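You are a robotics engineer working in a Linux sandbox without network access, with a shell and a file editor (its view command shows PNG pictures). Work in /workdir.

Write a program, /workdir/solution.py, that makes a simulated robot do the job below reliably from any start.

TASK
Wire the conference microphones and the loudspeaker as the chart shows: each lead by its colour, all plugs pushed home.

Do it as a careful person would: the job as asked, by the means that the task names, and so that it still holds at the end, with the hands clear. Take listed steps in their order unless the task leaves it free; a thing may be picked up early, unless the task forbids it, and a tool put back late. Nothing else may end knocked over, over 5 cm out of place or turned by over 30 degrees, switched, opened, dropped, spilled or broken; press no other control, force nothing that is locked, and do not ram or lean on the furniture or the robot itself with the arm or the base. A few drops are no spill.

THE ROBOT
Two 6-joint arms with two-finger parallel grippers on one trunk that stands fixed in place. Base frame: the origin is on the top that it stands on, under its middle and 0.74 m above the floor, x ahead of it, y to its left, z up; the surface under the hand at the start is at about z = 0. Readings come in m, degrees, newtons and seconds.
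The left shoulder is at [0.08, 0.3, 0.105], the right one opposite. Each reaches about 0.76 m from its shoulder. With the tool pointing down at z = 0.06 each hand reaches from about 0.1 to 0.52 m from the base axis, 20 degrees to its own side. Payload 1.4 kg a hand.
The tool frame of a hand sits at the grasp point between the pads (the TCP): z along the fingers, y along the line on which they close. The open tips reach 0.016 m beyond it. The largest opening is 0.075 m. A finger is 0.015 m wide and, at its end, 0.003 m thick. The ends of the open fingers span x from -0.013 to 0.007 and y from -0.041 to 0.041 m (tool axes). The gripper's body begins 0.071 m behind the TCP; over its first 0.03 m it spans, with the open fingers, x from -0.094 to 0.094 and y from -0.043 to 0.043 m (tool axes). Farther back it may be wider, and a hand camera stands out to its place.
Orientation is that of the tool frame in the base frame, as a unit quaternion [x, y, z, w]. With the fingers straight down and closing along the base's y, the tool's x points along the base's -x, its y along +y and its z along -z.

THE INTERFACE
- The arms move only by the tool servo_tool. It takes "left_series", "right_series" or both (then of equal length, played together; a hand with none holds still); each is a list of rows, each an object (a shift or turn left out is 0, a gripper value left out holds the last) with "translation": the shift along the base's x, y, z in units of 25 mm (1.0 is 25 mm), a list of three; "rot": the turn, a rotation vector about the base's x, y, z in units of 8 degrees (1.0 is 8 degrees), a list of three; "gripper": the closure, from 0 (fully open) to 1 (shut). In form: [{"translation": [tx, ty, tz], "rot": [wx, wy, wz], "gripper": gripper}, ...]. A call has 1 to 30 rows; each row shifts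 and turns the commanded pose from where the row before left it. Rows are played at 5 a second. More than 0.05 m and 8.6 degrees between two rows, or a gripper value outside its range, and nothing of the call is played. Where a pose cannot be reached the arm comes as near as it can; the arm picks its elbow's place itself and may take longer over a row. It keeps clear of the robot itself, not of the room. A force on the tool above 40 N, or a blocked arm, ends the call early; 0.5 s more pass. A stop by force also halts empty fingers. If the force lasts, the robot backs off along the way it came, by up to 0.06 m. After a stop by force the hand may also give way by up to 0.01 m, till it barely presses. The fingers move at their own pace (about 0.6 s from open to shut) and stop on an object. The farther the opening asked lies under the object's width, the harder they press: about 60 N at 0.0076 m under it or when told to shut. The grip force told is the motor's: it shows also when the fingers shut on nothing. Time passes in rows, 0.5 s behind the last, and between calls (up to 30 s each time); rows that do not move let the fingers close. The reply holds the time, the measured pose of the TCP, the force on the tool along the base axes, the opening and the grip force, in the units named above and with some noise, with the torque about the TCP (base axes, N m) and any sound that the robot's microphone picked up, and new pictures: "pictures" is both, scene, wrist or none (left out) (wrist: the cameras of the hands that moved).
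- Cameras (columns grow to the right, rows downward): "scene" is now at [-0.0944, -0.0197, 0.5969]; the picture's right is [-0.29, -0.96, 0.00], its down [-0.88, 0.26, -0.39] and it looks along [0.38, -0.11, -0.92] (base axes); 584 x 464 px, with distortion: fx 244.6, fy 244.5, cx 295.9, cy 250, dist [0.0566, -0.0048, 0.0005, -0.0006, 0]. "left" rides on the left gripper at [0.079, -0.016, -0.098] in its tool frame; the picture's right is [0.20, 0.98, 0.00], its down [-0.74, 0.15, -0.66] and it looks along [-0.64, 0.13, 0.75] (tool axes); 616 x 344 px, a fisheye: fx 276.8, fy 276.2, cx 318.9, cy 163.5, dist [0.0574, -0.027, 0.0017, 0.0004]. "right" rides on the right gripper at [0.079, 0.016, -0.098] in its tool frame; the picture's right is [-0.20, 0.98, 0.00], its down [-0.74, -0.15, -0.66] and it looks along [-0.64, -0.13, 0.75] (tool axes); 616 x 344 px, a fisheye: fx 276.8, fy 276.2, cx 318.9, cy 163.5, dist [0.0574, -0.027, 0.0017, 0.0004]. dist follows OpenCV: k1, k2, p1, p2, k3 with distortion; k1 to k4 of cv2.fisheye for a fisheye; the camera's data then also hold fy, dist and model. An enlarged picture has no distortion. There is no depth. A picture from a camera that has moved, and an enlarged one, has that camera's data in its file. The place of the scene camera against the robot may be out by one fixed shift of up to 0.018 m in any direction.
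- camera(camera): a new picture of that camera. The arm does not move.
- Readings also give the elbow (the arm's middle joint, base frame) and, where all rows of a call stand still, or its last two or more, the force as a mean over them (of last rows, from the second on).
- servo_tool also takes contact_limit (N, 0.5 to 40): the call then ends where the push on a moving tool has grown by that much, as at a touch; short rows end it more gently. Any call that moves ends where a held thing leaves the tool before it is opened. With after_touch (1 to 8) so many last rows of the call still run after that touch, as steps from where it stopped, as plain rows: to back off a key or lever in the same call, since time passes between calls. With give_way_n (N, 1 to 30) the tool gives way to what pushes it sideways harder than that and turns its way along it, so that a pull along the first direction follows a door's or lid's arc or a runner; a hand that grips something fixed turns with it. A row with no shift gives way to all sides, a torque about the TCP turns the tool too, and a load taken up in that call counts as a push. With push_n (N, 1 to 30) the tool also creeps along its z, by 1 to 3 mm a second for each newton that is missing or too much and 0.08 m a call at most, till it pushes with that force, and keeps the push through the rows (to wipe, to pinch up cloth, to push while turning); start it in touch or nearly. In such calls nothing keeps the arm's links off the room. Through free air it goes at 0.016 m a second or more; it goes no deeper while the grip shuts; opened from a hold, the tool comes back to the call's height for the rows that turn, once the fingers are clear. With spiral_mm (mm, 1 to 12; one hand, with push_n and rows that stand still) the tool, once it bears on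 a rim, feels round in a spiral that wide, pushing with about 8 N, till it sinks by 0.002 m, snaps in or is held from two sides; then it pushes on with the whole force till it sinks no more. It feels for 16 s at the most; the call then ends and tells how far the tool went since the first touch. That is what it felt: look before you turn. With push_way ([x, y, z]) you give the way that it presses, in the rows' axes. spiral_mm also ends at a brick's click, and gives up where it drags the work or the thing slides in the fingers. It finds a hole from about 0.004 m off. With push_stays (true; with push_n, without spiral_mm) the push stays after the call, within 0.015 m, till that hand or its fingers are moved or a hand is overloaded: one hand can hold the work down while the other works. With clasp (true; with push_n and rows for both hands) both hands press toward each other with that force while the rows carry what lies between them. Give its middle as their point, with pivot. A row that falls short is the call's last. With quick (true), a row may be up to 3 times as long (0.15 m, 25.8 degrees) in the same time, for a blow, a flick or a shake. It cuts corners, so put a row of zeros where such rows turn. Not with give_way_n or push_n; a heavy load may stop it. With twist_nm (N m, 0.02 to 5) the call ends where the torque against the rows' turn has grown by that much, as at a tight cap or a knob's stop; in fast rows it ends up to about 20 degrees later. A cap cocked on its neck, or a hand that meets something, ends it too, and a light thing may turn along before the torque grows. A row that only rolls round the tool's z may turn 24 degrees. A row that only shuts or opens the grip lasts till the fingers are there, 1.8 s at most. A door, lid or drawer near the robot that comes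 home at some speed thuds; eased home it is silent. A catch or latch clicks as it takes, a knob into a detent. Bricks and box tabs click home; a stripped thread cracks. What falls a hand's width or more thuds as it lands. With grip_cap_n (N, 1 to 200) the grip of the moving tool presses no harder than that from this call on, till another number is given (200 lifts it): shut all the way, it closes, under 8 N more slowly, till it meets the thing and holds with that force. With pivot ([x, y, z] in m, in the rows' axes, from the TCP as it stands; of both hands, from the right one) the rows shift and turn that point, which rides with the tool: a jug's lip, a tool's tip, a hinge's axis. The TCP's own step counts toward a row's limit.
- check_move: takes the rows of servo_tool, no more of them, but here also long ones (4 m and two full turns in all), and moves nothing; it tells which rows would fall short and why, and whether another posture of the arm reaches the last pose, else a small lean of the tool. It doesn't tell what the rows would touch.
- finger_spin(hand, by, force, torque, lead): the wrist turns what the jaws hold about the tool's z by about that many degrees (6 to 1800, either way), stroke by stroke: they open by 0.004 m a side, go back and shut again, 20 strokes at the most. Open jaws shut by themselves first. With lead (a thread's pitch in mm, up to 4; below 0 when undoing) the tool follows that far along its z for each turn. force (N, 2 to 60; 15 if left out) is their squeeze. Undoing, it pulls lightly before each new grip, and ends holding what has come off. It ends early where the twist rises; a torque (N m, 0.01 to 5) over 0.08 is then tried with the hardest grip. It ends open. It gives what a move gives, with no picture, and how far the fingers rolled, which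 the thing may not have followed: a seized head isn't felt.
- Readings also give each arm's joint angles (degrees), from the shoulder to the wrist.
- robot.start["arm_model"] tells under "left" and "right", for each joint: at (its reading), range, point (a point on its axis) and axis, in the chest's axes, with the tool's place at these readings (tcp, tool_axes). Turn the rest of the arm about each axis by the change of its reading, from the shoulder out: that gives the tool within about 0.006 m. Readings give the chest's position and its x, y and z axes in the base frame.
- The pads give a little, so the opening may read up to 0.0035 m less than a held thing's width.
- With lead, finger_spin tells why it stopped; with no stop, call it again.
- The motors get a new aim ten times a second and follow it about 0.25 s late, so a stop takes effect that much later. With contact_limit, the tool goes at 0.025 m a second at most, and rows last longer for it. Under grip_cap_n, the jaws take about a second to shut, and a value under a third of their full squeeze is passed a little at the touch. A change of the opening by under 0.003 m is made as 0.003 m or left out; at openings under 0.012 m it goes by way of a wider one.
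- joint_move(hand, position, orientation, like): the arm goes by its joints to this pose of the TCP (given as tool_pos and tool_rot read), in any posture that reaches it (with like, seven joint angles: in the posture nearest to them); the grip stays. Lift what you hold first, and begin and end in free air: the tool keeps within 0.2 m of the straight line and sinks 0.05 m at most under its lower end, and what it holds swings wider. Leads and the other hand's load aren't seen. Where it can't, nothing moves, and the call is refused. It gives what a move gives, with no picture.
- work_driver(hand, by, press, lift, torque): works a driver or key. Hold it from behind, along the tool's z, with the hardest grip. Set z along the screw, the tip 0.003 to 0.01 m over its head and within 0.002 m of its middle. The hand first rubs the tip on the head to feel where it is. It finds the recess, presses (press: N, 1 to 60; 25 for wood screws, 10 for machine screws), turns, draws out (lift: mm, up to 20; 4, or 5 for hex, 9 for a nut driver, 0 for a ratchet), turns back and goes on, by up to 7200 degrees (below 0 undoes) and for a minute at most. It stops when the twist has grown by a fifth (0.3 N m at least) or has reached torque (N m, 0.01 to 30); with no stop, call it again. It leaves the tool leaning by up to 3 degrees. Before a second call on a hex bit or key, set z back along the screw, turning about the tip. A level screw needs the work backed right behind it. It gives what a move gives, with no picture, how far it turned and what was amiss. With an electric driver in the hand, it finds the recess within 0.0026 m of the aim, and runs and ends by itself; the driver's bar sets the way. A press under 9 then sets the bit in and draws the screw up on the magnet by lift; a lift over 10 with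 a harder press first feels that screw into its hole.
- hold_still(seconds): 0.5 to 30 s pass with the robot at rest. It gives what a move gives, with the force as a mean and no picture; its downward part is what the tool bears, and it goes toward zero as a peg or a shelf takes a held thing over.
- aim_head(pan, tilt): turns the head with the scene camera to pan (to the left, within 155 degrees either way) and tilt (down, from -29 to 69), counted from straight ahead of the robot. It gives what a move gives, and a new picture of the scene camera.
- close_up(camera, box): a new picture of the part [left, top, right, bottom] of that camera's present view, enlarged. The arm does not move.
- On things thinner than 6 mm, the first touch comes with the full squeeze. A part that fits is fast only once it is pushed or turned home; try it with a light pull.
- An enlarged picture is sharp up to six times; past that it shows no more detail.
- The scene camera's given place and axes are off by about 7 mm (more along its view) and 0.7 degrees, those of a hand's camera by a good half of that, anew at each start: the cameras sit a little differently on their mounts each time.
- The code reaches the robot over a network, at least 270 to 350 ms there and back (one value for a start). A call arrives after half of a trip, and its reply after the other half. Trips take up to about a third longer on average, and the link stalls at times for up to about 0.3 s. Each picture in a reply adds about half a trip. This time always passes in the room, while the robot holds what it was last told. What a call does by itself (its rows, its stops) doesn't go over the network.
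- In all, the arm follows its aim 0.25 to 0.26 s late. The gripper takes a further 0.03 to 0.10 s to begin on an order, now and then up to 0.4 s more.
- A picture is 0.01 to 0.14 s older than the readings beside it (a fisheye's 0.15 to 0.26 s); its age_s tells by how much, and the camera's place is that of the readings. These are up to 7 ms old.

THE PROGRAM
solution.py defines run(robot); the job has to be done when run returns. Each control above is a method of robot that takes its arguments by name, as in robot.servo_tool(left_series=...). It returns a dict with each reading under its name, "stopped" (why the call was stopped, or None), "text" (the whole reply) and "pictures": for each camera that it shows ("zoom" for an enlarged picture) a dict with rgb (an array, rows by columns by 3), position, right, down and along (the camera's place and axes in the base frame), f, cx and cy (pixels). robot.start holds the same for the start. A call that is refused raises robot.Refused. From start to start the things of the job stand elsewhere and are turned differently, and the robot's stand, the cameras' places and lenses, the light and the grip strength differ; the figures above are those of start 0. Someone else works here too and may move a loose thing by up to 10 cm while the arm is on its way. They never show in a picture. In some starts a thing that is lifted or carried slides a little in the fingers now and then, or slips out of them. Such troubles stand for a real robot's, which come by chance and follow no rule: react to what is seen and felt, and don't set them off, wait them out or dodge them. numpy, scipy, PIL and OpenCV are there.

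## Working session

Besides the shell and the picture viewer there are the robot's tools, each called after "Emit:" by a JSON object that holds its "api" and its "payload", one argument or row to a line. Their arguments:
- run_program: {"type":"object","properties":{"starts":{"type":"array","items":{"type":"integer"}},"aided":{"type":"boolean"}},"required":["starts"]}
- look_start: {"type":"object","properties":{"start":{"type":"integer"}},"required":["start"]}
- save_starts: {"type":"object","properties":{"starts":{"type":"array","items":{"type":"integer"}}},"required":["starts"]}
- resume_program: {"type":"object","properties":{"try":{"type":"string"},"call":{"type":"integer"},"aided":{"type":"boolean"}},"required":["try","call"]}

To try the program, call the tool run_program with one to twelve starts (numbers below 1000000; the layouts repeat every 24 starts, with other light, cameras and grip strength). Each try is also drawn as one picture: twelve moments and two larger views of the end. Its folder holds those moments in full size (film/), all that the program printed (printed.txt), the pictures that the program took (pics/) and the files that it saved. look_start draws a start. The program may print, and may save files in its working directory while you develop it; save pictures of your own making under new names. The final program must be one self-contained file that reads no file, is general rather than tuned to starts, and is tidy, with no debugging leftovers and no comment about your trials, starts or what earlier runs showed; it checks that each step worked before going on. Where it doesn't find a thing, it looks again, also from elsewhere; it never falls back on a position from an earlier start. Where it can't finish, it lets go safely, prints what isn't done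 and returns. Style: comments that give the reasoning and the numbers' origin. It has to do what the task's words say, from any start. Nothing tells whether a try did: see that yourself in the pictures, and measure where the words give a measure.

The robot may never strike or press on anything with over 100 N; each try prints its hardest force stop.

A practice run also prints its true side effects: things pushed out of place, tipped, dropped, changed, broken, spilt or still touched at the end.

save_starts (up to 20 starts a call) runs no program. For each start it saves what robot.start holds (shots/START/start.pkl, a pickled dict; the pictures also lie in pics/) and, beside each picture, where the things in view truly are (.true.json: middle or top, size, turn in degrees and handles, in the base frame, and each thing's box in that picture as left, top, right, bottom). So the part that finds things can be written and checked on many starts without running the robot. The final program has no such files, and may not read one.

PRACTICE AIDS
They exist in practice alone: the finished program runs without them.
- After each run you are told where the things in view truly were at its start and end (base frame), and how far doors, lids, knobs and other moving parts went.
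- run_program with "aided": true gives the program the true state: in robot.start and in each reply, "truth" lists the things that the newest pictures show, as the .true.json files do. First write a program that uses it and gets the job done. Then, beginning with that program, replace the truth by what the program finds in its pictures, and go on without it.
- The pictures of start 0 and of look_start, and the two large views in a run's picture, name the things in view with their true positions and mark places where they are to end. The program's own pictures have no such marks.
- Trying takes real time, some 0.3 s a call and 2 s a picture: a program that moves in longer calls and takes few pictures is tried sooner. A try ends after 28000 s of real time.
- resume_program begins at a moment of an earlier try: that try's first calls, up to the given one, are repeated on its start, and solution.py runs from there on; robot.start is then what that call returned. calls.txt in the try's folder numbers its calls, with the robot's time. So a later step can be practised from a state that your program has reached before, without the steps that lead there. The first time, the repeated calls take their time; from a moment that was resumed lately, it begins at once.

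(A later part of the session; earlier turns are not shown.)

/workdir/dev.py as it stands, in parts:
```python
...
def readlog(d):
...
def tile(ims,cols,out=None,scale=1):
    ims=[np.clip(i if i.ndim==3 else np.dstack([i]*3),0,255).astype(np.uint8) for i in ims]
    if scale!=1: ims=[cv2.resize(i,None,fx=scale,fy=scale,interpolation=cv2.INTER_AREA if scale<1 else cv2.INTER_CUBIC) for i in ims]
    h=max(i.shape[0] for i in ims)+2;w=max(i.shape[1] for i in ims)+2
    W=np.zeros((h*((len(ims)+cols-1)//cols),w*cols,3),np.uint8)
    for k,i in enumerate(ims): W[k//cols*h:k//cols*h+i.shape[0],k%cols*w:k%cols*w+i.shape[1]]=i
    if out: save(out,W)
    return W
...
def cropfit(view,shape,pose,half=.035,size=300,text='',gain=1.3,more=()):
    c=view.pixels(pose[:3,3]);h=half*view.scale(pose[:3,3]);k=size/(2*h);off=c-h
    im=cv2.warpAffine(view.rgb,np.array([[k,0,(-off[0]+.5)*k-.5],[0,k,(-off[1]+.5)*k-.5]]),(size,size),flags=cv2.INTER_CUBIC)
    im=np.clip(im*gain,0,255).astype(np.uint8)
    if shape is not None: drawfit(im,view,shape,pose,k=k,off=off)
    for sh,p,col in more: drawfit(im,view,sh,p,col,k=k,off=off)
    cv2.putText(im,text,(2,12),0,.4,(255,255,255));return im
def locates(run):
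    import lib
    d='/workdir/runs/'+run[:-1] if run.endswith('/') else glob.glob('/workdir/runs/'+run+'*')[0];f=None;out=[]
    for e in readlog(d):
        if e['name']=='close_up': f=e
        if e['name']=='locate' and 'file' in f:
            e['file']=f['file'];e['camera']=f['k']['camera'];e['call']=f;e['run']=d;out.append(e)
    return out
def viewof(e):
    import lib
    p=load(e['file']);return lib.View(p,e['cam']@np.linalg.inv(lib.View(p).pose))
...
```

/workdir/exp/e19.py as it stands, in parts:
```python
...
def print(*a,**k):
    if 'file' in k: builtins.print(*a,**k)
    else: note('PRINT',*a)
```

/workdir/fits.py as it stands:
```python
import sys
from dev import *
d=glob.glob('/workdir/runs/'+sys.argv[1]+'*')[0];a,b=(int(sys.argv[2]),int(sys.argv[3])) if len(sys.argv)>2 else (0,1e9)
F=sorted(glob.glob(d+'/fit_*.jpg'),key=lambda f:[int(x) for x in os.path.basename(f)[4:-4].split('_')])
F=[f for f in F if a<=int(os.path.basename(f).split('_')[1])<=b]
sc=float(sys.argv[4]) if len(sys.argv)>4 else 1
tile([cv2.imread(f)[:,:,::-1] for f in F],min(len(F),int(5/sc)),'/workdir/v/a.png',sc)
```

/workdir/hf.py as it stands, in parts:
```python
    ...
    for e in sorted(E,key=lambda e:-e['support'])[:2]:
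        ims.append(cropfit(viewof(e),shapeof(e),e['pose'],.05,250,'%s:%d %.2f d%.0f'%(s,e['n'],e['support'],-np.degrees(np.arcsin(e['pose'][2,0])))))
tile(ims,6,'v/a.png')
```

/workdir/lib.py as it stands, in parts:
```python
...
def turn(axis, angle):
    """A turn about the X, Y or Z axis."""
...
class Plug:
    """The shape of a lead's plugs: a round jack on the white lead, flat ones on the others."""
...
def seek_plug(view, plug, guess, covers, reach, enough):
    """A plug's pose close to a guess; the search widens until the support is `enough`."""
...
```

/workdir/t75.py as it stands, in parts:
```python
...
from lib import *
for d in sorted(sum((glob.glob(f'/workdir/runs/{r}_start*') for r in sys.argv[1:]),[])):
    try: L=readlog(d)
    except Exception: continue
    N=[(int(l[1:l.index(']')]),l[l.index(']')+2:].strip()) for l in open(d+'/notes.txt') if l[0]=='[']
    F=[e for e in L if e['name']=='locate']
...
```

View /workdir/v/a.png

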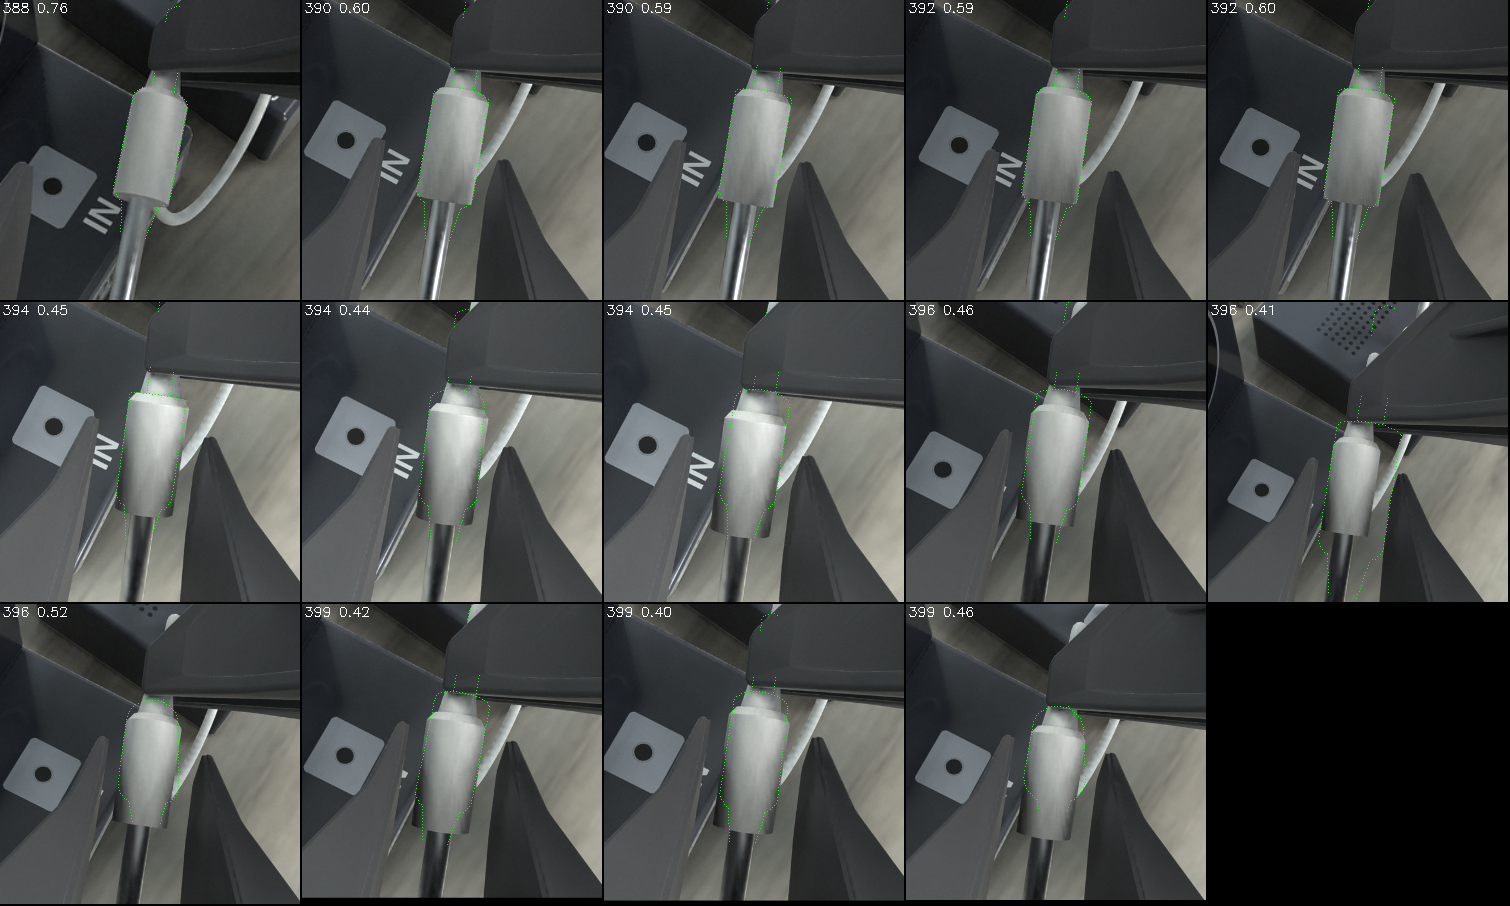

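```bash
cd /workdir && sed -n 1,291p src/40_fit.py
```

```text
# ------------------------------------------------------------------------------------------------
# Finding a known shape's pose by laying its outline on the edges in a picture
# ------------------------------------------------------------------------------------------------

@dataclass
class Fit:
    pose: np.ndarray
    support: float  # the share of the visible outline that lies on a fitting edge; less if little shows

    def merit(self, guess):
        """Chance fits are many, so the further one is from the guess, the better it has to be."""
        return self.support - 2 * gap(self.pose, guess)[0]


def hidden(view, points, solids):
    """Which points lie behind one of some convex solids, each given by its corners."""
    result = np.zeros(len(points), bool)
    for corners in solids:
        faces = ConvexHull(corners).equations
        at_eye = faces[:, :3] @ view.eye + faces[:, 3]
        change = (points - view.eye) @ faces[:, :3].T
        crossing = -at_eye / np.where(change == 0, 1e-12, change)
        enters = np.where(change < 0, crossing, 0).max(1)
        leaves = np.where(change >= 0, crossing, 1).min(1)
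        result |= enters < leaves
    return result


def within(pixels, corners):
    """Which pixels lie inside a convex polygon."""
    across = (np.roll(corners, -1, axis=0) - corners)[:, ::-1] * [1, -1]
    sides = pixels @ across.T - (corners * across).sum(1)
    return (sides >= 0).all(1) | (sides <= 0).all(1)


def along_loop(view, pose, loop, spacing=0.8 * MM):
    """Evenly spaced points round a convex loop, and their outward directions in the picture."""
    loop = np.vstack([loop, loop[:1]])
    pixels = view.pixels(place(pose, loop))
    sides = np.diff(pixels, axis=0)
    ends = np.r_[0, np.cumsum(length(sides))]
    marks = np.arange(0.1, ends[-1], max(spacing * view.scale(pose[:3, 3]), 1.5))
    side = np.searchsorted(ends, marks) - 1
    normals = sides[side, ::-1] * [1, -1] / length(sides[side])[:, None]
    normals *= np.sign(((pixels[side] - pixels.mean(0)) * normals).sum())
    return np.column_stack([np.interp(marks, ends, column) for column in loop.T]), normals


def find_edges(view, shape, pixels, normals, painted, reach, side):
    """The best edge across each outline point, up to `reach` pixels off, and its worth (0 to 1).

    Where a shape is `painted`, its `contrast` rates whether the colours `side` pixels to each side
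    suit it.  Bare metal mirrors the room, so there any edge will do.  So does paint that is seen at
    a glancing angle, which is why an edge of the wrong colours still counts for something.
    """
    steps = np.arange(-reach - side - 1, reach + side + 2)
    across = pixels[:, None] + steps[:, None] * normals[:, None]
    along = normals[:, None, ::-1] * [1, -1]
    colours = np.mean([sample(view.rgb, across + k * along) for k in (-1.5, 0, 1.5)], 0)
    # The root gives edges in the shade their due; on that scale, grain has slopes under 1.5.
    slope = length(ndimage.gaussian_filter1d(20 * np.sqrt(colours + 5), 1.0, axis=1, order=1))
    colours = ndimage.gaussian_filter1d(colours, 0.8, axis=1)
    suits = shape.contrast(colours[:, :-2 * side], colours[:, 2 * side:])
    worth = np.where(painted[:, None], 0.3 + 0.7 * suits, 1)
    steps, slope = steps[side:-side], slope[:, side:-side]
    peaks = slope >= ndimage.maximum_filter1d(slope, 3, axis=1)
    merit = peaks * np.sqrt(slope) * worth * (1 - 0.4 * (steps / reach) ** 2)
    best, each = merit[:, 1:-1].argmax(1) + 1, np.arange(len(pixels))
    before, at, after = (slope[each, best + k] for k in (-1, 0, 1))
    fraction = np.clip((after - before) / np.maximum(4 * at - 2 * before - 2 * after, 0.1), -1, 1)
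    return (pixels + (steps[best] + fraction)[:, None] * normals,
            (worth * peaks)[each, best] * ramp(at, 1.5, 4))


def fit_outline(view, shape, guess, doubt, reach, covers=(), expected=None, axes=np.eye(4)):
    """Move a shape from `guess` until its outline lies on edges, sought up to `reach` metres off.

    `doubt` says how far (three shifts in mm and three turns in degrees, along `axes`) the pose may
    be from what is `expected`; it settles what the picture leaves open.  `covers` are solids that
    may hide parts of the outline.
    """
    expected = guess if expected is None else expected
    leeway = np.kron(np.eye(2), axes[:3, :3].T @ expected[:3, :3])
    leeway /= (np.array(doubt) * np.repeat([MM, DEG], 3))[:, None]
    prior = leeway.T @ leeway
    vector = to_vector(inverse(expected) @ guess)
    scale = view.scale(guess[:3, 3])
    close = max(1.0, 0.15 * MM * scale)  # in pixels: how well the shapes are known
    side = max(3, int(MM * scale))  # clear of an edge's blur and of its rounded rim
    for span in np.geomspace(max(reach * scale, 3 * close), 3 * close, 6):
        pose = expected @ from_vector(vector)
        points, normals, painted = shape.outline(view, pose)
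        pixels = view.pixels(place(pose, points))
        seen = view.shows(pixels) & ~hidden(view, place(pose, points), covers)
        if np.sum(seen & painted) < 20:
            return Fit(guess, 0.0)
        points, normals, painted = points[seen], normals[seen], painted[seen]
        edges, worth = find_edges(view, shape, pixels[seen], normals, painted, int(span), side)
        worth[~painted] *= worth[painted].mean()  # metal alone does not tell whose plug it is

        def misses(trial):
            pixels = view.pixels(place(expected @ from_vector(trial), points))
            return ((pixels - edges) * normals).sum(1)

        for _ in range(3):  # Gauss-Newton, with stray edges weighed down
            miss = misses(vector)
            slopes = np.column_stack([misses(vector + step) - miss for step in 1e-5 * np.eye(6)])
            slopes /= 1e-5
            scatter = span / 3
            weights = worth / (scatter ** 2 + miss ** 2) * (np.abs(miss) < span)
            vector = vector - np.linalg.solve((slopes.T * weights) @ slopes + prior,
                                              (slopes.T * weights) @ miss + prior @ vector)
    on_edge = worth / (1 + (misses(vector) / (1.5 * close)) ** 2)
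    support = np.average(on_edge, weights=1 + painted) * ramp(seen.mean(), 0, 0.5)
    return Fit(expected @ from_vector(vector), support)


def locate(view, shape, guesses, doubt, reach, covers=(), axes=np.eye(4)):
    """The best fit of a shape that is turned like one of the guesses and within `reach` of it.

    Each guess's outline is slid over the picture; the few places where the colours on its two
    sides suit best are then fitted.
    """
    step = 1.5 * MM
    scale = view.scale(guesses[0][:3, 3])
    soft = cv2.GaussianBlur(view.rgb, (0, 0), 0.3 * step * scale)
    steps = np.arange(-round(reach / step), round(reach / step) + 1) * step
    slides = grid(steps, steps, 0)
    starts = []
    for guess in guesses:
        points, normals, painted = shape.outline(view, guess)
        if painted.sum() < 20:
            continue
        points, normals = points[painted][::2], normals[painted][::2]
        pixels = view.pixels(place(guess, points)) + scale * slides[..., None, :2]
        inside, outside = (sample(soft, pixels + way * step * scale * normals) for way in (-1, 1))
        merit = (shape.contrast(inside, outside) * view.shows(pixels)).mean(-1)
        peaks = (merit == ndimage.maximum_filter(merit, 5)) & (merit > 0.1)
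        starts += [(value, guess, slide) for value, slide in zip(merit[peaks], slides[peaks])]
    tries = 5 + len(guesses) // 20
    fits = [fit_outline(view, shape, shift(*view.pose[:3, :3] @ slide) @ guess, doubt, 2 * step,
                        covers, guess, axes)
            for _, guess, slide in sorted(starts, key=lambda start: -start[0])[:tries]]
    fits.append(fit_outline(view, shape, guesses[0], doubt, 2 * step, covers, axes=axes))
    return max(fits, key=lambda fit: fit.merit(guesses[0]))


def guesses_round(view, pose, depths, swings=(0,)):
    """A pose, also nearer and further (mm), and swung about the line of sight (degrees)."""
    middle = pose[:3, 3]
    ray = (middle - view.eye) / length(middle - view.eye)
    return np.array([from_vector(np.r_[middle + ray * depth * MM, ray * swing * DEG])
                     @ shift(*-middle) @ pose for depth in depths for swing in swings])


# ------------------------------------------------------------------------------------------------
# The plugs.  A plug's frame sits in the middle of its body: x toward the nose, y across its wide
# face.  The sizes (mm) were measured in enlarged pictures and with the gripper.
# ------------------------------------------------------------------------------------------------

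def block(back, front, width, height, rounding=0.0):
    """The corners of a box with rounded edges, in metres."""
    half = np.array([front - back, width, height]) / 2
    bulge = np.array([v for v in itertools.product(range(3), repeat=3) if 2 in v], float)
    corner = np.unique(half - rounding + rounding * bulge / length(bulge)[:, None], axis=0)
    signs = np.array(list(itertools.product((-1, 1), repeat=3)))
    return ((signs[:, None] * corner).reshape(-1, 3) + [(front + back) / 2, 0, 0]) * MM


def turned_part(*rings):
    """The corners of a round part, from its (x, radius) pairs, in metres."""
    angles = np.linspace(0, 2 * np.pi, 24, endpoint=False)
    return np.array([(x, r * np.cos(a), r * np.sin(a)) for x, r in rings for a in angles]) * MM


def tint(rgb, colour):
    """How strongly a pixel has a colour, whatever the light's strength: about 1 on a lead.

    The grey room comes to 0.25 under the strongest colour casts, and a plug's face that is seen
    at a glancing angle fades to 0.5.
    """
    r, g, b = np.moveaxis(rgb / (rgb.sum(-1, keepdims=True) + 15), -1, 0)
    if colour == "red":
        return (r - g) / 0.48
    if colour == "blue":
        return (b - r) / 0.4
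    if colour == "yellow":
        return (np.minimum(r, g) - b) / 0.33
    return 1 - ramp(np.ptp([r, g, b], axis=0), 0.12, 0.2)


PLUG_FACE, PLUG_TAIL, PLUG_RADIUS = 14.5 * MM, -24.4 * MM, 7.5 * MM  # the same on all plugs
TAIL = np.array([PLUG_TAIL - 0.03, 0, 0])  # up to here the cable runs straight on
# How far apart a lead's two tails may be.  Of its cable's 0.325 m, that leaves some slack.
LEASH, KNOTTED_LEASH = 0.22, 0.18


class Plug:
    """The shape of a lead's plugs: a round jack on the white lead, flat ones on the others."""

    def __init__(self, colour):
        self.colour = colour
        self.leash = LEASH
        self.jaws = ()  # the fingers that hold it, as solids in its frame
        self.is_round = colour == "white"
        if self.is_round:
            self.body = turned_part((-14.5, 6.0), (-12.5, 7.5), (14.5, 7.5))
            self.nose = turned_part((14.5, 3.1), (42.2, 3.1), (43.7, 1.6))
        else:
            self.body = block(-14.5, 14.5, 17, 15, 2.15)
            self.nose = np.vstack([block(14.5, 25.3, 11.75, 8), block(25.3, 27.5, 11.15, 3.6)])
        self.boot = turned_part((-24.4, 3.2), (-14.5, 5.0))
        self.corners = np.vstack([self.body, self.boot, self.nose])
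        self.tip = self.nose[:, X].max()
        self.alike = np.arange(0, 360, 10 if self.is_round else 180)  # rolls that change nothing

    def turns(self, yaws, dips, rolls):
        """All combinations of some angles (degrees); a round plug looks the same at any roll."""
        yaw, dip, roll = choices(yaws, dips, [0] if self.is_round else rolls) * DEG
        return turn(Z, yaw) @ turn(Y, dip) @ turn(X, roll)

    def outline(self, view, pose):
        """Points on the outlines of body, boot and nose, their normals, and which are painted."""
        def in_sight(points, *solids):
            return ~hidden(view, place(pose, points), [place(pose, s) for s in (*self.jaws, *solids)])

        parts = [self.body, self.boot, self.nose]
        hulls = [cv2.convexHull(np.float32(view.pixels(place(pose, part))), returnPoints=False)
                 for part in parts]
        loops = [part[hull[:, 0]] for part, hull in zip(parts, hulls)]
        eye = place(inverse(pose), view.eye)
        nose_on = eye[X] > PLUG_FACE
        pieces = []
        for part, loop in zip(parts, loops):
            points, normals = along_loop(view, pose, loop)
            outside = view.pixels(place(pose, points)) + 2 * normals
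            free = in_sight(points) & (points[:, X] > PLUG_TAIL + 0.1 * MM)  # the cable goes on there
            for other, other_loop in zip(parts, loops):
                # Where two parts overlap, only the step between metal and paint shows.
                if other is not part and (part if nose_on else other) is not self.nose:
                    free &= ~within(outside, view.pixels(place(pose, other_loop)))
            pieces.append((points[free], normals[free], np.full(free.sum(), part is not self.nose)))
        if self.is_round and nose_on:  # a white face in the shade shows best against its own side
            points, normals = along_loop(view, pose, self.body[self.body[:, X] > 0])
            free = (np.sum(((eye - points) * points)[:, Y:], 1) > 0) & in_sight(points, self.nose)
            pieces.append((points[free], -normals[free], free[free]))
        return tuple(np.concatenate(piece) for piece in zip(*pieces))

    def contrast(self, inside, outside):
        own, beyond = tint(inside, self.colour), tint(outside, self.colour)
        if not self.is_round:
            return ramp(own, 0.25, 0.5) * (1 - ramp(beyond / np.maximum(own, 0.25), 0.35, 0.75))
        # White is told by being lighter than its background, though its shaded side may be darker.
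        step = np.log((inside.sum(-1) + 9) / (outside.sum(-1) + 9))
        return own * np.max([1 - beyond, ramp(step, 0, 0.25), 0.5 * ramp(-step, 0, 0.15)], 0)


def lead_mask(view, colour, scale):
    """The pixels that have a lead's colour; `scale` is the view's pixels to the metre."""
    rgb = cv2.GaussianBlur(view.rgb, (0, 0), 1.0)
    mask = tint(rgb, colour) > 0.5
    if colour == "white":  # a white lead is some 1.5 times as light as the table round it
        light = rgb.mean(-1).astype(np.uint8)
        mask &= light > 1.2 * cv2.medianBlur(light, min(int(0.04 * scale), 120) * 2 + 1)
    return mask


def plug_spots(view, colour, scale):
    """The pixels at the middles of patches of a lead's colour that are too thick for its cable.

    A plug may touch its cable or the other plug, so a patch's thickest parts count too, and so do
    the halves of one that is longer than a plug.
    """
    mask = ndimage.binary_closing(lead_mask(view, colour, scale),  # bridges glints on the edges
                                  iterations=int(1.5 * MM * scale) + 1)
    depth = ndimage.distance_transform_edt(mask) / scale
    spots = []
    for least in (4 * MM, 7 * MM):
        labels, count = ndimage.label(depth > least)
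        for label in range(1, count + 1):
            pixels, weights = np.argwhere(labels == label)[:, ::-1], depth[labels == label] ** 2
            offsets = (pixels - pixels.mean(0)) / scale
            along = offsets @ np.linalg.eigh(offsets.T @ offsets)[1][:, -1]
            for part in [..., along < 0, along > 0] if np.ptp(along) > 0.033 else [...]:
                spot = np.average(pixels[part], 0, weights[part])
                if (np.ptp(along) < 0.1 and weights[part].max() > (4.5 * MM) ** 2
                        and all(length(spot - other) > 4 * MM * scale for other in spots)):
                    spots.append(spot)
    return [spot for spot in spots if view.shows(spot, 0.025 * scale)]
```

```bash
cd /workdir && cat src/30_view.py dev.py; ls *.py | tr '\n' ' '
```

```text
# ------------------------------------------------------------------------------------------------
# Pictures
# ------------------------------------------------------------------------------------------------

class View:
    """A picture with its camera's pose (x right, y down, z ahead), corrected by `fix`."""

    def __init__(self, picture, fix=np.eye(4)):
        self.rgb = np.asarray(picture["rgb"], np.float32)
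        self.focus = picture["f"]
        self.centre = np.array([picture["cx"], picture["cy"]])
        self.size = np.array(self.rgb.shape[1::-1])
        self.bulge = np.ravel(picture.get("dist", (0, 0)))[:2]
        pose = shift(*picture["position"])
        pose[:3, :3] = np.column_stack([picture[axis] for axis in ("right", "down", "along")])
        self.pose = fix @ pose
        self.eye = self.pose[:3, 3]
        self.from_base = inverse(self.pose)

    def pixels(self, points):
        local = place(self.from_base, points)
        flat = local[..., :2] / np.maximum(local[..., 2:], 0.01)
        square = np.minimum((flat ** 2).sum(-1, keepdims=True), 4)
        return self.centre + self.focus * flat * np.polyval([*self.bulge[::-1], 1], square)

    def rays(self, pixels):
        flat = (np.asarray(pixels) - self.centre) / self.focus
        rays = np.concatenate([flat, np.ones_like(flat[..., :1])], -1) @ self.pose[:3, :3].T
        return rays / length(rays)[..., None]

    def at_height(self, pixels, height):
        rays = self.rays(pixels)
        return self.eye + rays * (height - self.eye[Z]) / np.minimum(rays[..., 2:], -0.01)

    def scale(self, point):
        """Pixels to the metre at a point."""
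        return self.focus / max(place(self.from_base, point)[Z], 0.01)

    def shows(self, pixels, border=2):
        return ((pixels >= border) & (pixels < self.size - border)).all(-1)


def sample(image, pixels):
    """An image's values at any array of pixel positions."""
    grid = np.asarray(pixels, np.float32).reshape(len(pixels), -1, 2)
    values = cv2.remap(image, grid, None, cv2.INTER_LINEAR, borderMode=cv2.BORDER_REPLICATE)
    return values.reshape(pixels.shape[:-1] + image.shape[2:])


def head_view(rig, point, radius, fix=np.eye(4)):
    """An enlarged picture of the head camera that shows `radius` metres round a point."""
    wide = View(rig.cameras["scene"], fix)
    half = np.clip(radius * wide.scale(point), 20, 0.45 * wide.size[Y])
    middle = np.clip(wide.pixels(point), half, wide.size - half)
    box = np.r_[middle - half, middle + half].tolist()
    return View(rig.call("close_up", camera="scene", box=box)["pictures"]["zoom"], fix)


def hand_view(rig, hand, spread, rise=0.0):
    """An enlarged picture of a hand's camera, reaching `spread` radians to each side.

    The fingertips are about in its middle; `rise` shifts it toward where they point.
    """
    wide = View(rig.cameras[hand])
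    half = min(spread * wide.focus, wide.size[Y] / 2 - 2)
    middle = np.clip(wide.centre - [0, rise * wide.focus], half, wide.size - half)
    box = np.r_[middle - half, middle + half].tolist()
    picture = rig.call("close_up", camera=hand, box=box)["pictures"]["zoom"]
    return View(picture, rig.tool(hand) @ rig.mount[hand] @ inverse(View(picture).pose))


FINGERTIP = np.array([[4.5, 1.7, 16.0]]) * MM  # the point of a finger that its camera sees foremost


def fingertip_pixels(view, backdrop):
    """The two fingertips, as what has come dark into the view since `backdrop`; right one first."""
    ratio = cv2.GaussianBlur((view.rgb.sum(2) + 9) / (backdrop.rgb.sum(2) + 9), (0, 0), 1.0)
    ratio /= np.median(ratio[:len(ratio) // 4])  # no finger comes here: it shows the exposure
    labels, _ = ndimage.label(ndimage.binary_opening(ratio < 0.75, iterations=2))
    sizes = np.bincount(labels.ravel())[1:]
    tips = []
    for label in np.argsort(-sizes)[:2] + 1:
        rows, columns = np.nonzero(labels == label)
        width = np.sum(rows == rows.min() + 30)  # some 2.5 mm down, a tip is 2 to 3 mm wide
        if len(rows) > 5000 and rows.min() > 0 and 12 < width < 60:
            tips.append((columns[rows < rows.min() + 8].mean(), rows.min()))
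    return np.array(sorted(tips, reverse=True)) if len(tips) == 2 else None


def fit_mount(sightings):
    """The hand camera's error that explains where the fingertips were seen at some openings."""
    def misfit(vector):
        unfix = inverse(from_vector(vector))
        pixels = [view.pixels(place(tool @ unfix, np.vstack(fingers(FINGERTIP, opening)))) - tips
                  for view, tool, opening, tips in sightings]
        # The robot's description puts the error at some 4 mm and 0.4 degrees.
        return np.r_[np.ravel(pixels), vector[:3] / (4 * MM), vector[3:] / (0.4 * DEG)]

    result = least_squares(misfit, np.zeros(6), x_scale=MM)
    return from_vector(result.x) if np.abs(result.fun).max() < 5 else None
import json,numpy as np,cv2,glob
def load(f):
    f=f[:-4] if f.endswith('.png') else f
    p=json.load(open(f+'.json'));p={k:(np.array(v) if isinstance(v,list) else v) for k,v in p.items()}
    p['rgb']=cv2.imread(f+'.png')[:,:,::-1].copy();return p
def proj(p,P):
    d=np.asarray(P)-p['position'];z=d@p['along']
    return np.stack([p['cx']+p['f']*(d@p['right'])/z,p['cy']+p['f']*(d@p['down'])/z],-1)
def rect(p,x0,x1,y0,y1,z,res):
    X,Y=np.meshgrid(np.arange(x1,x0,-res),np.arange(y1,y0,-res),indexing='ij')
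    uv=proj(p,np.stack([X,Y,0*X+z],-1)).astype(np.float32)
    return cv2.remap(p['rgb'],uv[...,0],uv[...,1],cv2.INTER_CUBIC)
def save(f,im): cv2.imwrite(f,im[:,:,::-1] if im.ndim==3 else im)
def last(k=1): return sorted(glob.glob('/workdir/runs/*'))[-k]
def plot(series,w=420,h=260,title='',dots=False):
    """series: list of (x,y)"""
    im=np.full((h,w,3),255,np.uint8);X=np.concatenate([np.ravel(s[0]) for s in series]);Y=np.concatenate([np.ravel(s[1]) for s in series])
    x0,x1,y0,y1=X.min(),X.max()+1e-9,Y.min(),Y.max()+1e-9
    C=[(200,0,0),(0,0,220),(0,150,0),(200,130,0),(150,0,150),(0,150,150)]
    for k,(x,y) in enumerate(series):
        P=np.stack([40+(np.array(x)-x0)/(x1-x0)*(w-50),h-20-(np.array(y)-y0)/(y1-y0)*(h-35)],1).astype(np.int32)
        if not dots: cv2.polylines(im,[P],False,C[k%6],1,cv2.LINE_AA)
        for p in P: cv2.circle(im,tuple(map(int,p)),1,C[k%6],-1)
    for t,p in ((f'{y1:.3g}',(0,20)),(f'{y0:.3g}',(0,h-20)),(f'{x0:.3g}',(35,h-5)),(f'{x1:.3g}',(w-45,h-5)),(title,(w//2-30,12))): cv2.putText(im,t,p,0,.4,(0,0,0))
    return im
import pickle,os
def readlog(d):
    out=[]
    with open(d+'/log.pkl','rb') as f:
        while True:
            try: out.append(pickle.load(f))
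            except EOFError: break
    zs=sorted(glob.glob(d+'/pics/*_zoom.png'),key=lambda f:int(os.path.basename(f).split('_')[0]))
    es=[e for e in out if e['name']=='close_up']
    for e,z in zip(es,zs[len(zs)-len(es):] if len(zs)>=len(es) else zs): e['file']=z
    return out
def toolof(e,h):
    from scipy.spatial.transform import Rotation
    T=np.eye(4);T[:3,3]=e['r'][h+'_tool_pos'];T[:3,:3]=Rotation.from_quat(e['r'][h+'_tool_rot']).as_matrix();return T
def tile(ims,cols,out=None,scale=1):
    ims=[np.clip(i if i.ndim==3 else np.dstack([i]*3),0,255).astype(np.uint8) for i in ims]
    if scale!=1: ims=[cv2.resize(i,None,fx=scale,fy=scale,interpolation=cv2.INTER_AREA if scale<1 else cv2.INTER_CUBIC) for i in ims]
    h=max(i.shape[0] for i in ims)+2;w=max(i.shape[1] for i in ims)+2
    W=np.zeros((h*((len(ims)+cols-1)//cols),w*cols,3),np.uint8)
    for k,i in enumerate(ims): W[k//cols*h:k//cols*h+i.shape[0],k%cols*w:k%cols*w+i.shape[1]]=i
    if out: save(out,W)
    return W
np.set_printoptions(precision=1,suppress=True,linewidth=200)
def drawfit(im,view,shape,pose,col=(0,255,0),k=1,off=(0,0)):
    import lib
    P,n,_=shape.outline(view,pose)
    for p in (view.pixels(lib.place(pose,P))-off+.5)*k-.5:
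        x,y=int(round(p[0])),int(round(p[1]))
        if 0<=x<im.shape[1] and 0<=y<im.shape[0]: im[y,x]=col
def cropfit(view,shape,pose,half=.035,size=300,text='',gain=1.3,more=()):
    c=view.pixels(pose[:3,3]);h=half*view.scale(pose[:3,3]);k=size/(2*h);off=c-h
    im=cv2.warpAffine(view.rgb,np.array([[k,0,(-off[0]+.5)*k-.5],[0,k,(-off[1]+.5)*k-.5]]),(size,size),flags=cv2.INTER_CUBIC)
    im=np.clip(im*gain,0,255).astype(np.uint8)
    if shape is not None: drawfit(im,view,shape,pose,k=k,off=off)
    for sh,p,col in more: drawfit(im,view,sh,p,col,k=k,off=off)
    cv2.putText(im,text,(2,12),0,.4,(255,255,255));return im
def locates(run):
    import lib
    d='/workdir/runs/'+run[:-1] if run.endswith('/') else glob.glob('/workdir/runs/'+run+'*')[0];f=None;out=[]
    for e in readlog(d):
        if e['name']=='close_up': f=e
        if e['name']=='locate' and 'file' in f:
            e['file']=f['file'];e['camera']=f['k']['camera'];e['call']=f;e['run']=d;out.append(e)
    return out
def viewof(e):
    import lib
    p=load(e['file']);return lib.View(p,e['cam']@np.linalg.inv(lib.View(p).pose))
def shapeof(e):
    import lib
    return lib.Plug(e['shape']) if e['shape'].islower() else lib.make_units()[e['shape']]
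U6=np.repeat([1e-3,np.pi/180],3)
bad.py big.py blk.py chk.py ci.py dev.py drift.py ends.py fits.py hf.py lays.py lib.py lib_old.py lo.py p.py pr.py pushes.py raw.py refit.py rep.py sb.py sheet.py snaps.py solution.py state.py summ.py sweeps.py t10.py t11.py t12.py t13.py t14.py t15.py t16.py t17.py t18.py t19.py t20.py t21.py t22.py t23.py t24.py t25.py t3.py t30.py t31.py t32.py t33.py t34.py t35.py t36.py t37.py t38.py t39.py t40.py t41.py t42.py t43.py t44.py t5.py t50.py t51.py t52.py t53.py t54.py t55.py t56.py t57.py t58.py t59.py t6.py t60.py t61.py t62.py t63.py t64.py t65.py t66.py t67.py t68.py t69.py t7.py t70.py t71.py t72.py t73.py t74.py t75.py t8.py t9.py truthlib.py tx.py zz.py 
```

```bash
cd /workdir && cat > t76.py <<'P'
# best support per hand picture of the white plug, by start
import sys
from dev import *
from lib import *
for d in sorted(glob.glob('/workdir/runs/%s_start*'%sys.argv[1])):
    B={}
    for e in readlog(d):
        if e['name']=='locate' and e['shape']=='white' and e['by']=='seek_plug': B[e['n']]=max(B.get(e['n'],0),e['support'])
    print(d[-3:],len(B),' '.join('%d'%(100*v) for v in B.values()))
P
python t76.py 044; python fits.py 044_start251 513 558 0.6
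```

```text
241 45 96 97 93 93 94 93 72 75 69 81 68 62 66 63 63 54 60 90 94 92 83 80 66 73 74 77 77 80 86 79 69 60 60 59 71 70 71 70 74 74 64 53 53 56 55
242 17 81 76 77 84 51 60 62 60 66 72 73 68 66 65 47 54 58
245 19 93 95 86 74 71 57 54 73 67 68 69 70 77 77 78 78 67 63 61
247 28 95 93 93 75 76 77 84 77 68 67 69 68 65 68 71 70 69 67 66 65 57 61 50 59 46 53 51 52
248 19 95 95 93 70 69 68 65 82 72 71 67 71 62 70 75 75 75 58 58
251 87 92 93 88 70 74 71 66 67 83 68 70 69 70 66 63 68 66 75 60 60 45 51 45 51 53 61 54 62 69 61 60 34 58 65 56 55 49 52 47 48 48 47 62 61 62 58 51 47 57 47 51 57 51 47 62 60 62 58 64 51 53 50 51 44 51 70 55 49 48 47 43 60 51 42 48 78 82 81 82 86 84 83 85 88 85 80 81
255 29 94 94 97 76 76 75 71 83 70 75 82 87 70 74 73 70 68 73 74 57 64 31 65 60 59 60 67 64 64
256 36 95 94 93 92 71 73 71 68 85 74 66 70 63 67 73 83 80 80 72 72 68 77 75 20 84 80 80 75 78 76 83 71 73 70 62 61
258 27 93 95 90 91 93 91 77 75 78 77 77 71 65 71 74 71 71 81 85 87 84 82 61 58 44 53 54
259 33 95 92 91 90 80 70 73 73 76 81 79 74 68 59 65 65 77 59 67 71 64 73 71 74 66 69 67 68 71 69 61 60 58
260 44 94 94 92 58 62 61 62 62 67 81 77 61 67 64 64 83 78 84 71 71 89 85 86 83 78 76 74 79 80 57 56 57 76 77 76 87 72 72 71 70 85 65 69 65
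263 0 
```

View /workdir/v/a.png

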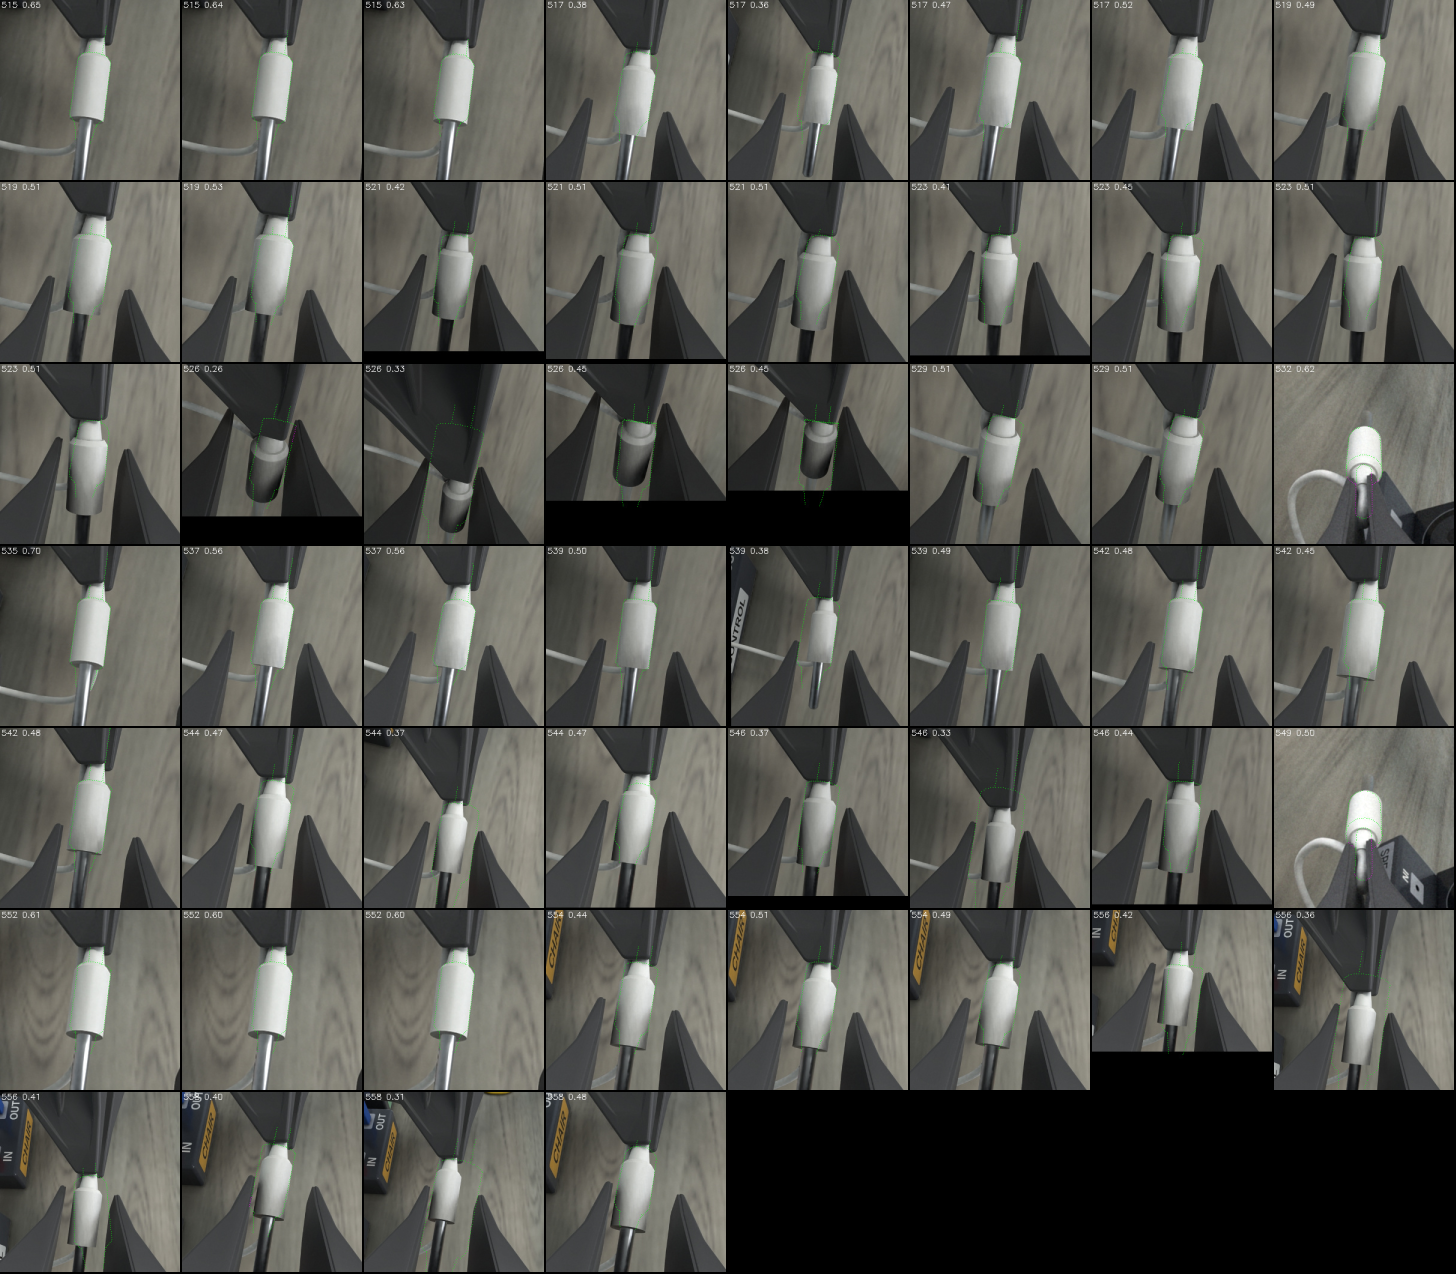

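```bash
cd /workdir && cat > t77.py <<'P'
# white picks: first hand picture, fitted both ways round
import sys,time
from dev import *
from lib import *
ims=[]
for d in sorted(sum((glob.glob(f'/workdir/runs/{r}_start*') for r in sys.argv[1:]),[])):
    N=[(int(l[1:l.index(']')]),l[l.index(']')+2:].strip()) for l in open(d+'/notes.txt') if l[0]=='[']
    F=locates(d.split('/')[-1]+'/')
    for n,t in N:
        if not t.startswith('pick'): continue
        e=next((e for e in F if e['n']>n and e['by']=='seek_plug'),None)
        if e is None or e['shape']!='white' or e['n']>n+6: continue
        v=viewof(e);p=Plug('white');g=e['guesses'][0]
        a=seek_plug(v,p,g,e['covers'],.035,.8);b=seek_plug(v,p,g@turn(Z,np.pi),e['covers'],.035,.8)
        print(d[-3:],e['n'],t.split()[2],'%.2f flipped %.2f'%(a.support,b.support),flush=True)
        if b.support>a.support-.1: ims+=[cropfit(v,p,f.pose,.05,260,'%s:%d %.2f'%(d[-3:],e['n'],f.support)) for f in(a,b)]
tile(ims,4,'v/a.png')
P
python t77.py 044
```

```text
241 267 body 0.96 flipped 0.68
241 344 body 0.90 flipped 0.68
241 402 nose 0.71 flipped 0.64
241 418 nose 0.72 flipped 0.64
242 268 nose 0.82 flipped 0.81
242 303 nose 0.73 flipped 0.64
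245 278 body 0.93 flipped 0.67
245 323 nose 0.77 flipped 0.66
247 219 body 0.95 flipped 0.70
247 277 nose 0.68 flipped 0.59
248 334 body 0.95 flipped 0.69
248 382 nose 0.70 flipped 0.66
251 311 body 0.93 flipped 0.65
251 358 nose 0.66 flipped 0.81
251 574 nose 0.79 flipped 0.53
255 281 body 0.94 flipped 0.71
255 333 nose 0.73 flipped 0.65
256 272 body 0.95 flipped 0.71
256 325 nose 0.84 flipped 0.75
256 360 nose 0.77 flipped 0.80
256 378 nose 0.84 flipped 0.74
258 402 body 0.93 flipped 0.66
258 470 nose 0.82 flipped 0.84
259 310 body 0.96 flipped 0.69
259 388 nose 0.73 flipped 0.65
260 406 body 0.95 flipped 0.71
260 550 body 0.90 flipped 0.66
260 571 nose 0.76 flipped 0.73
```

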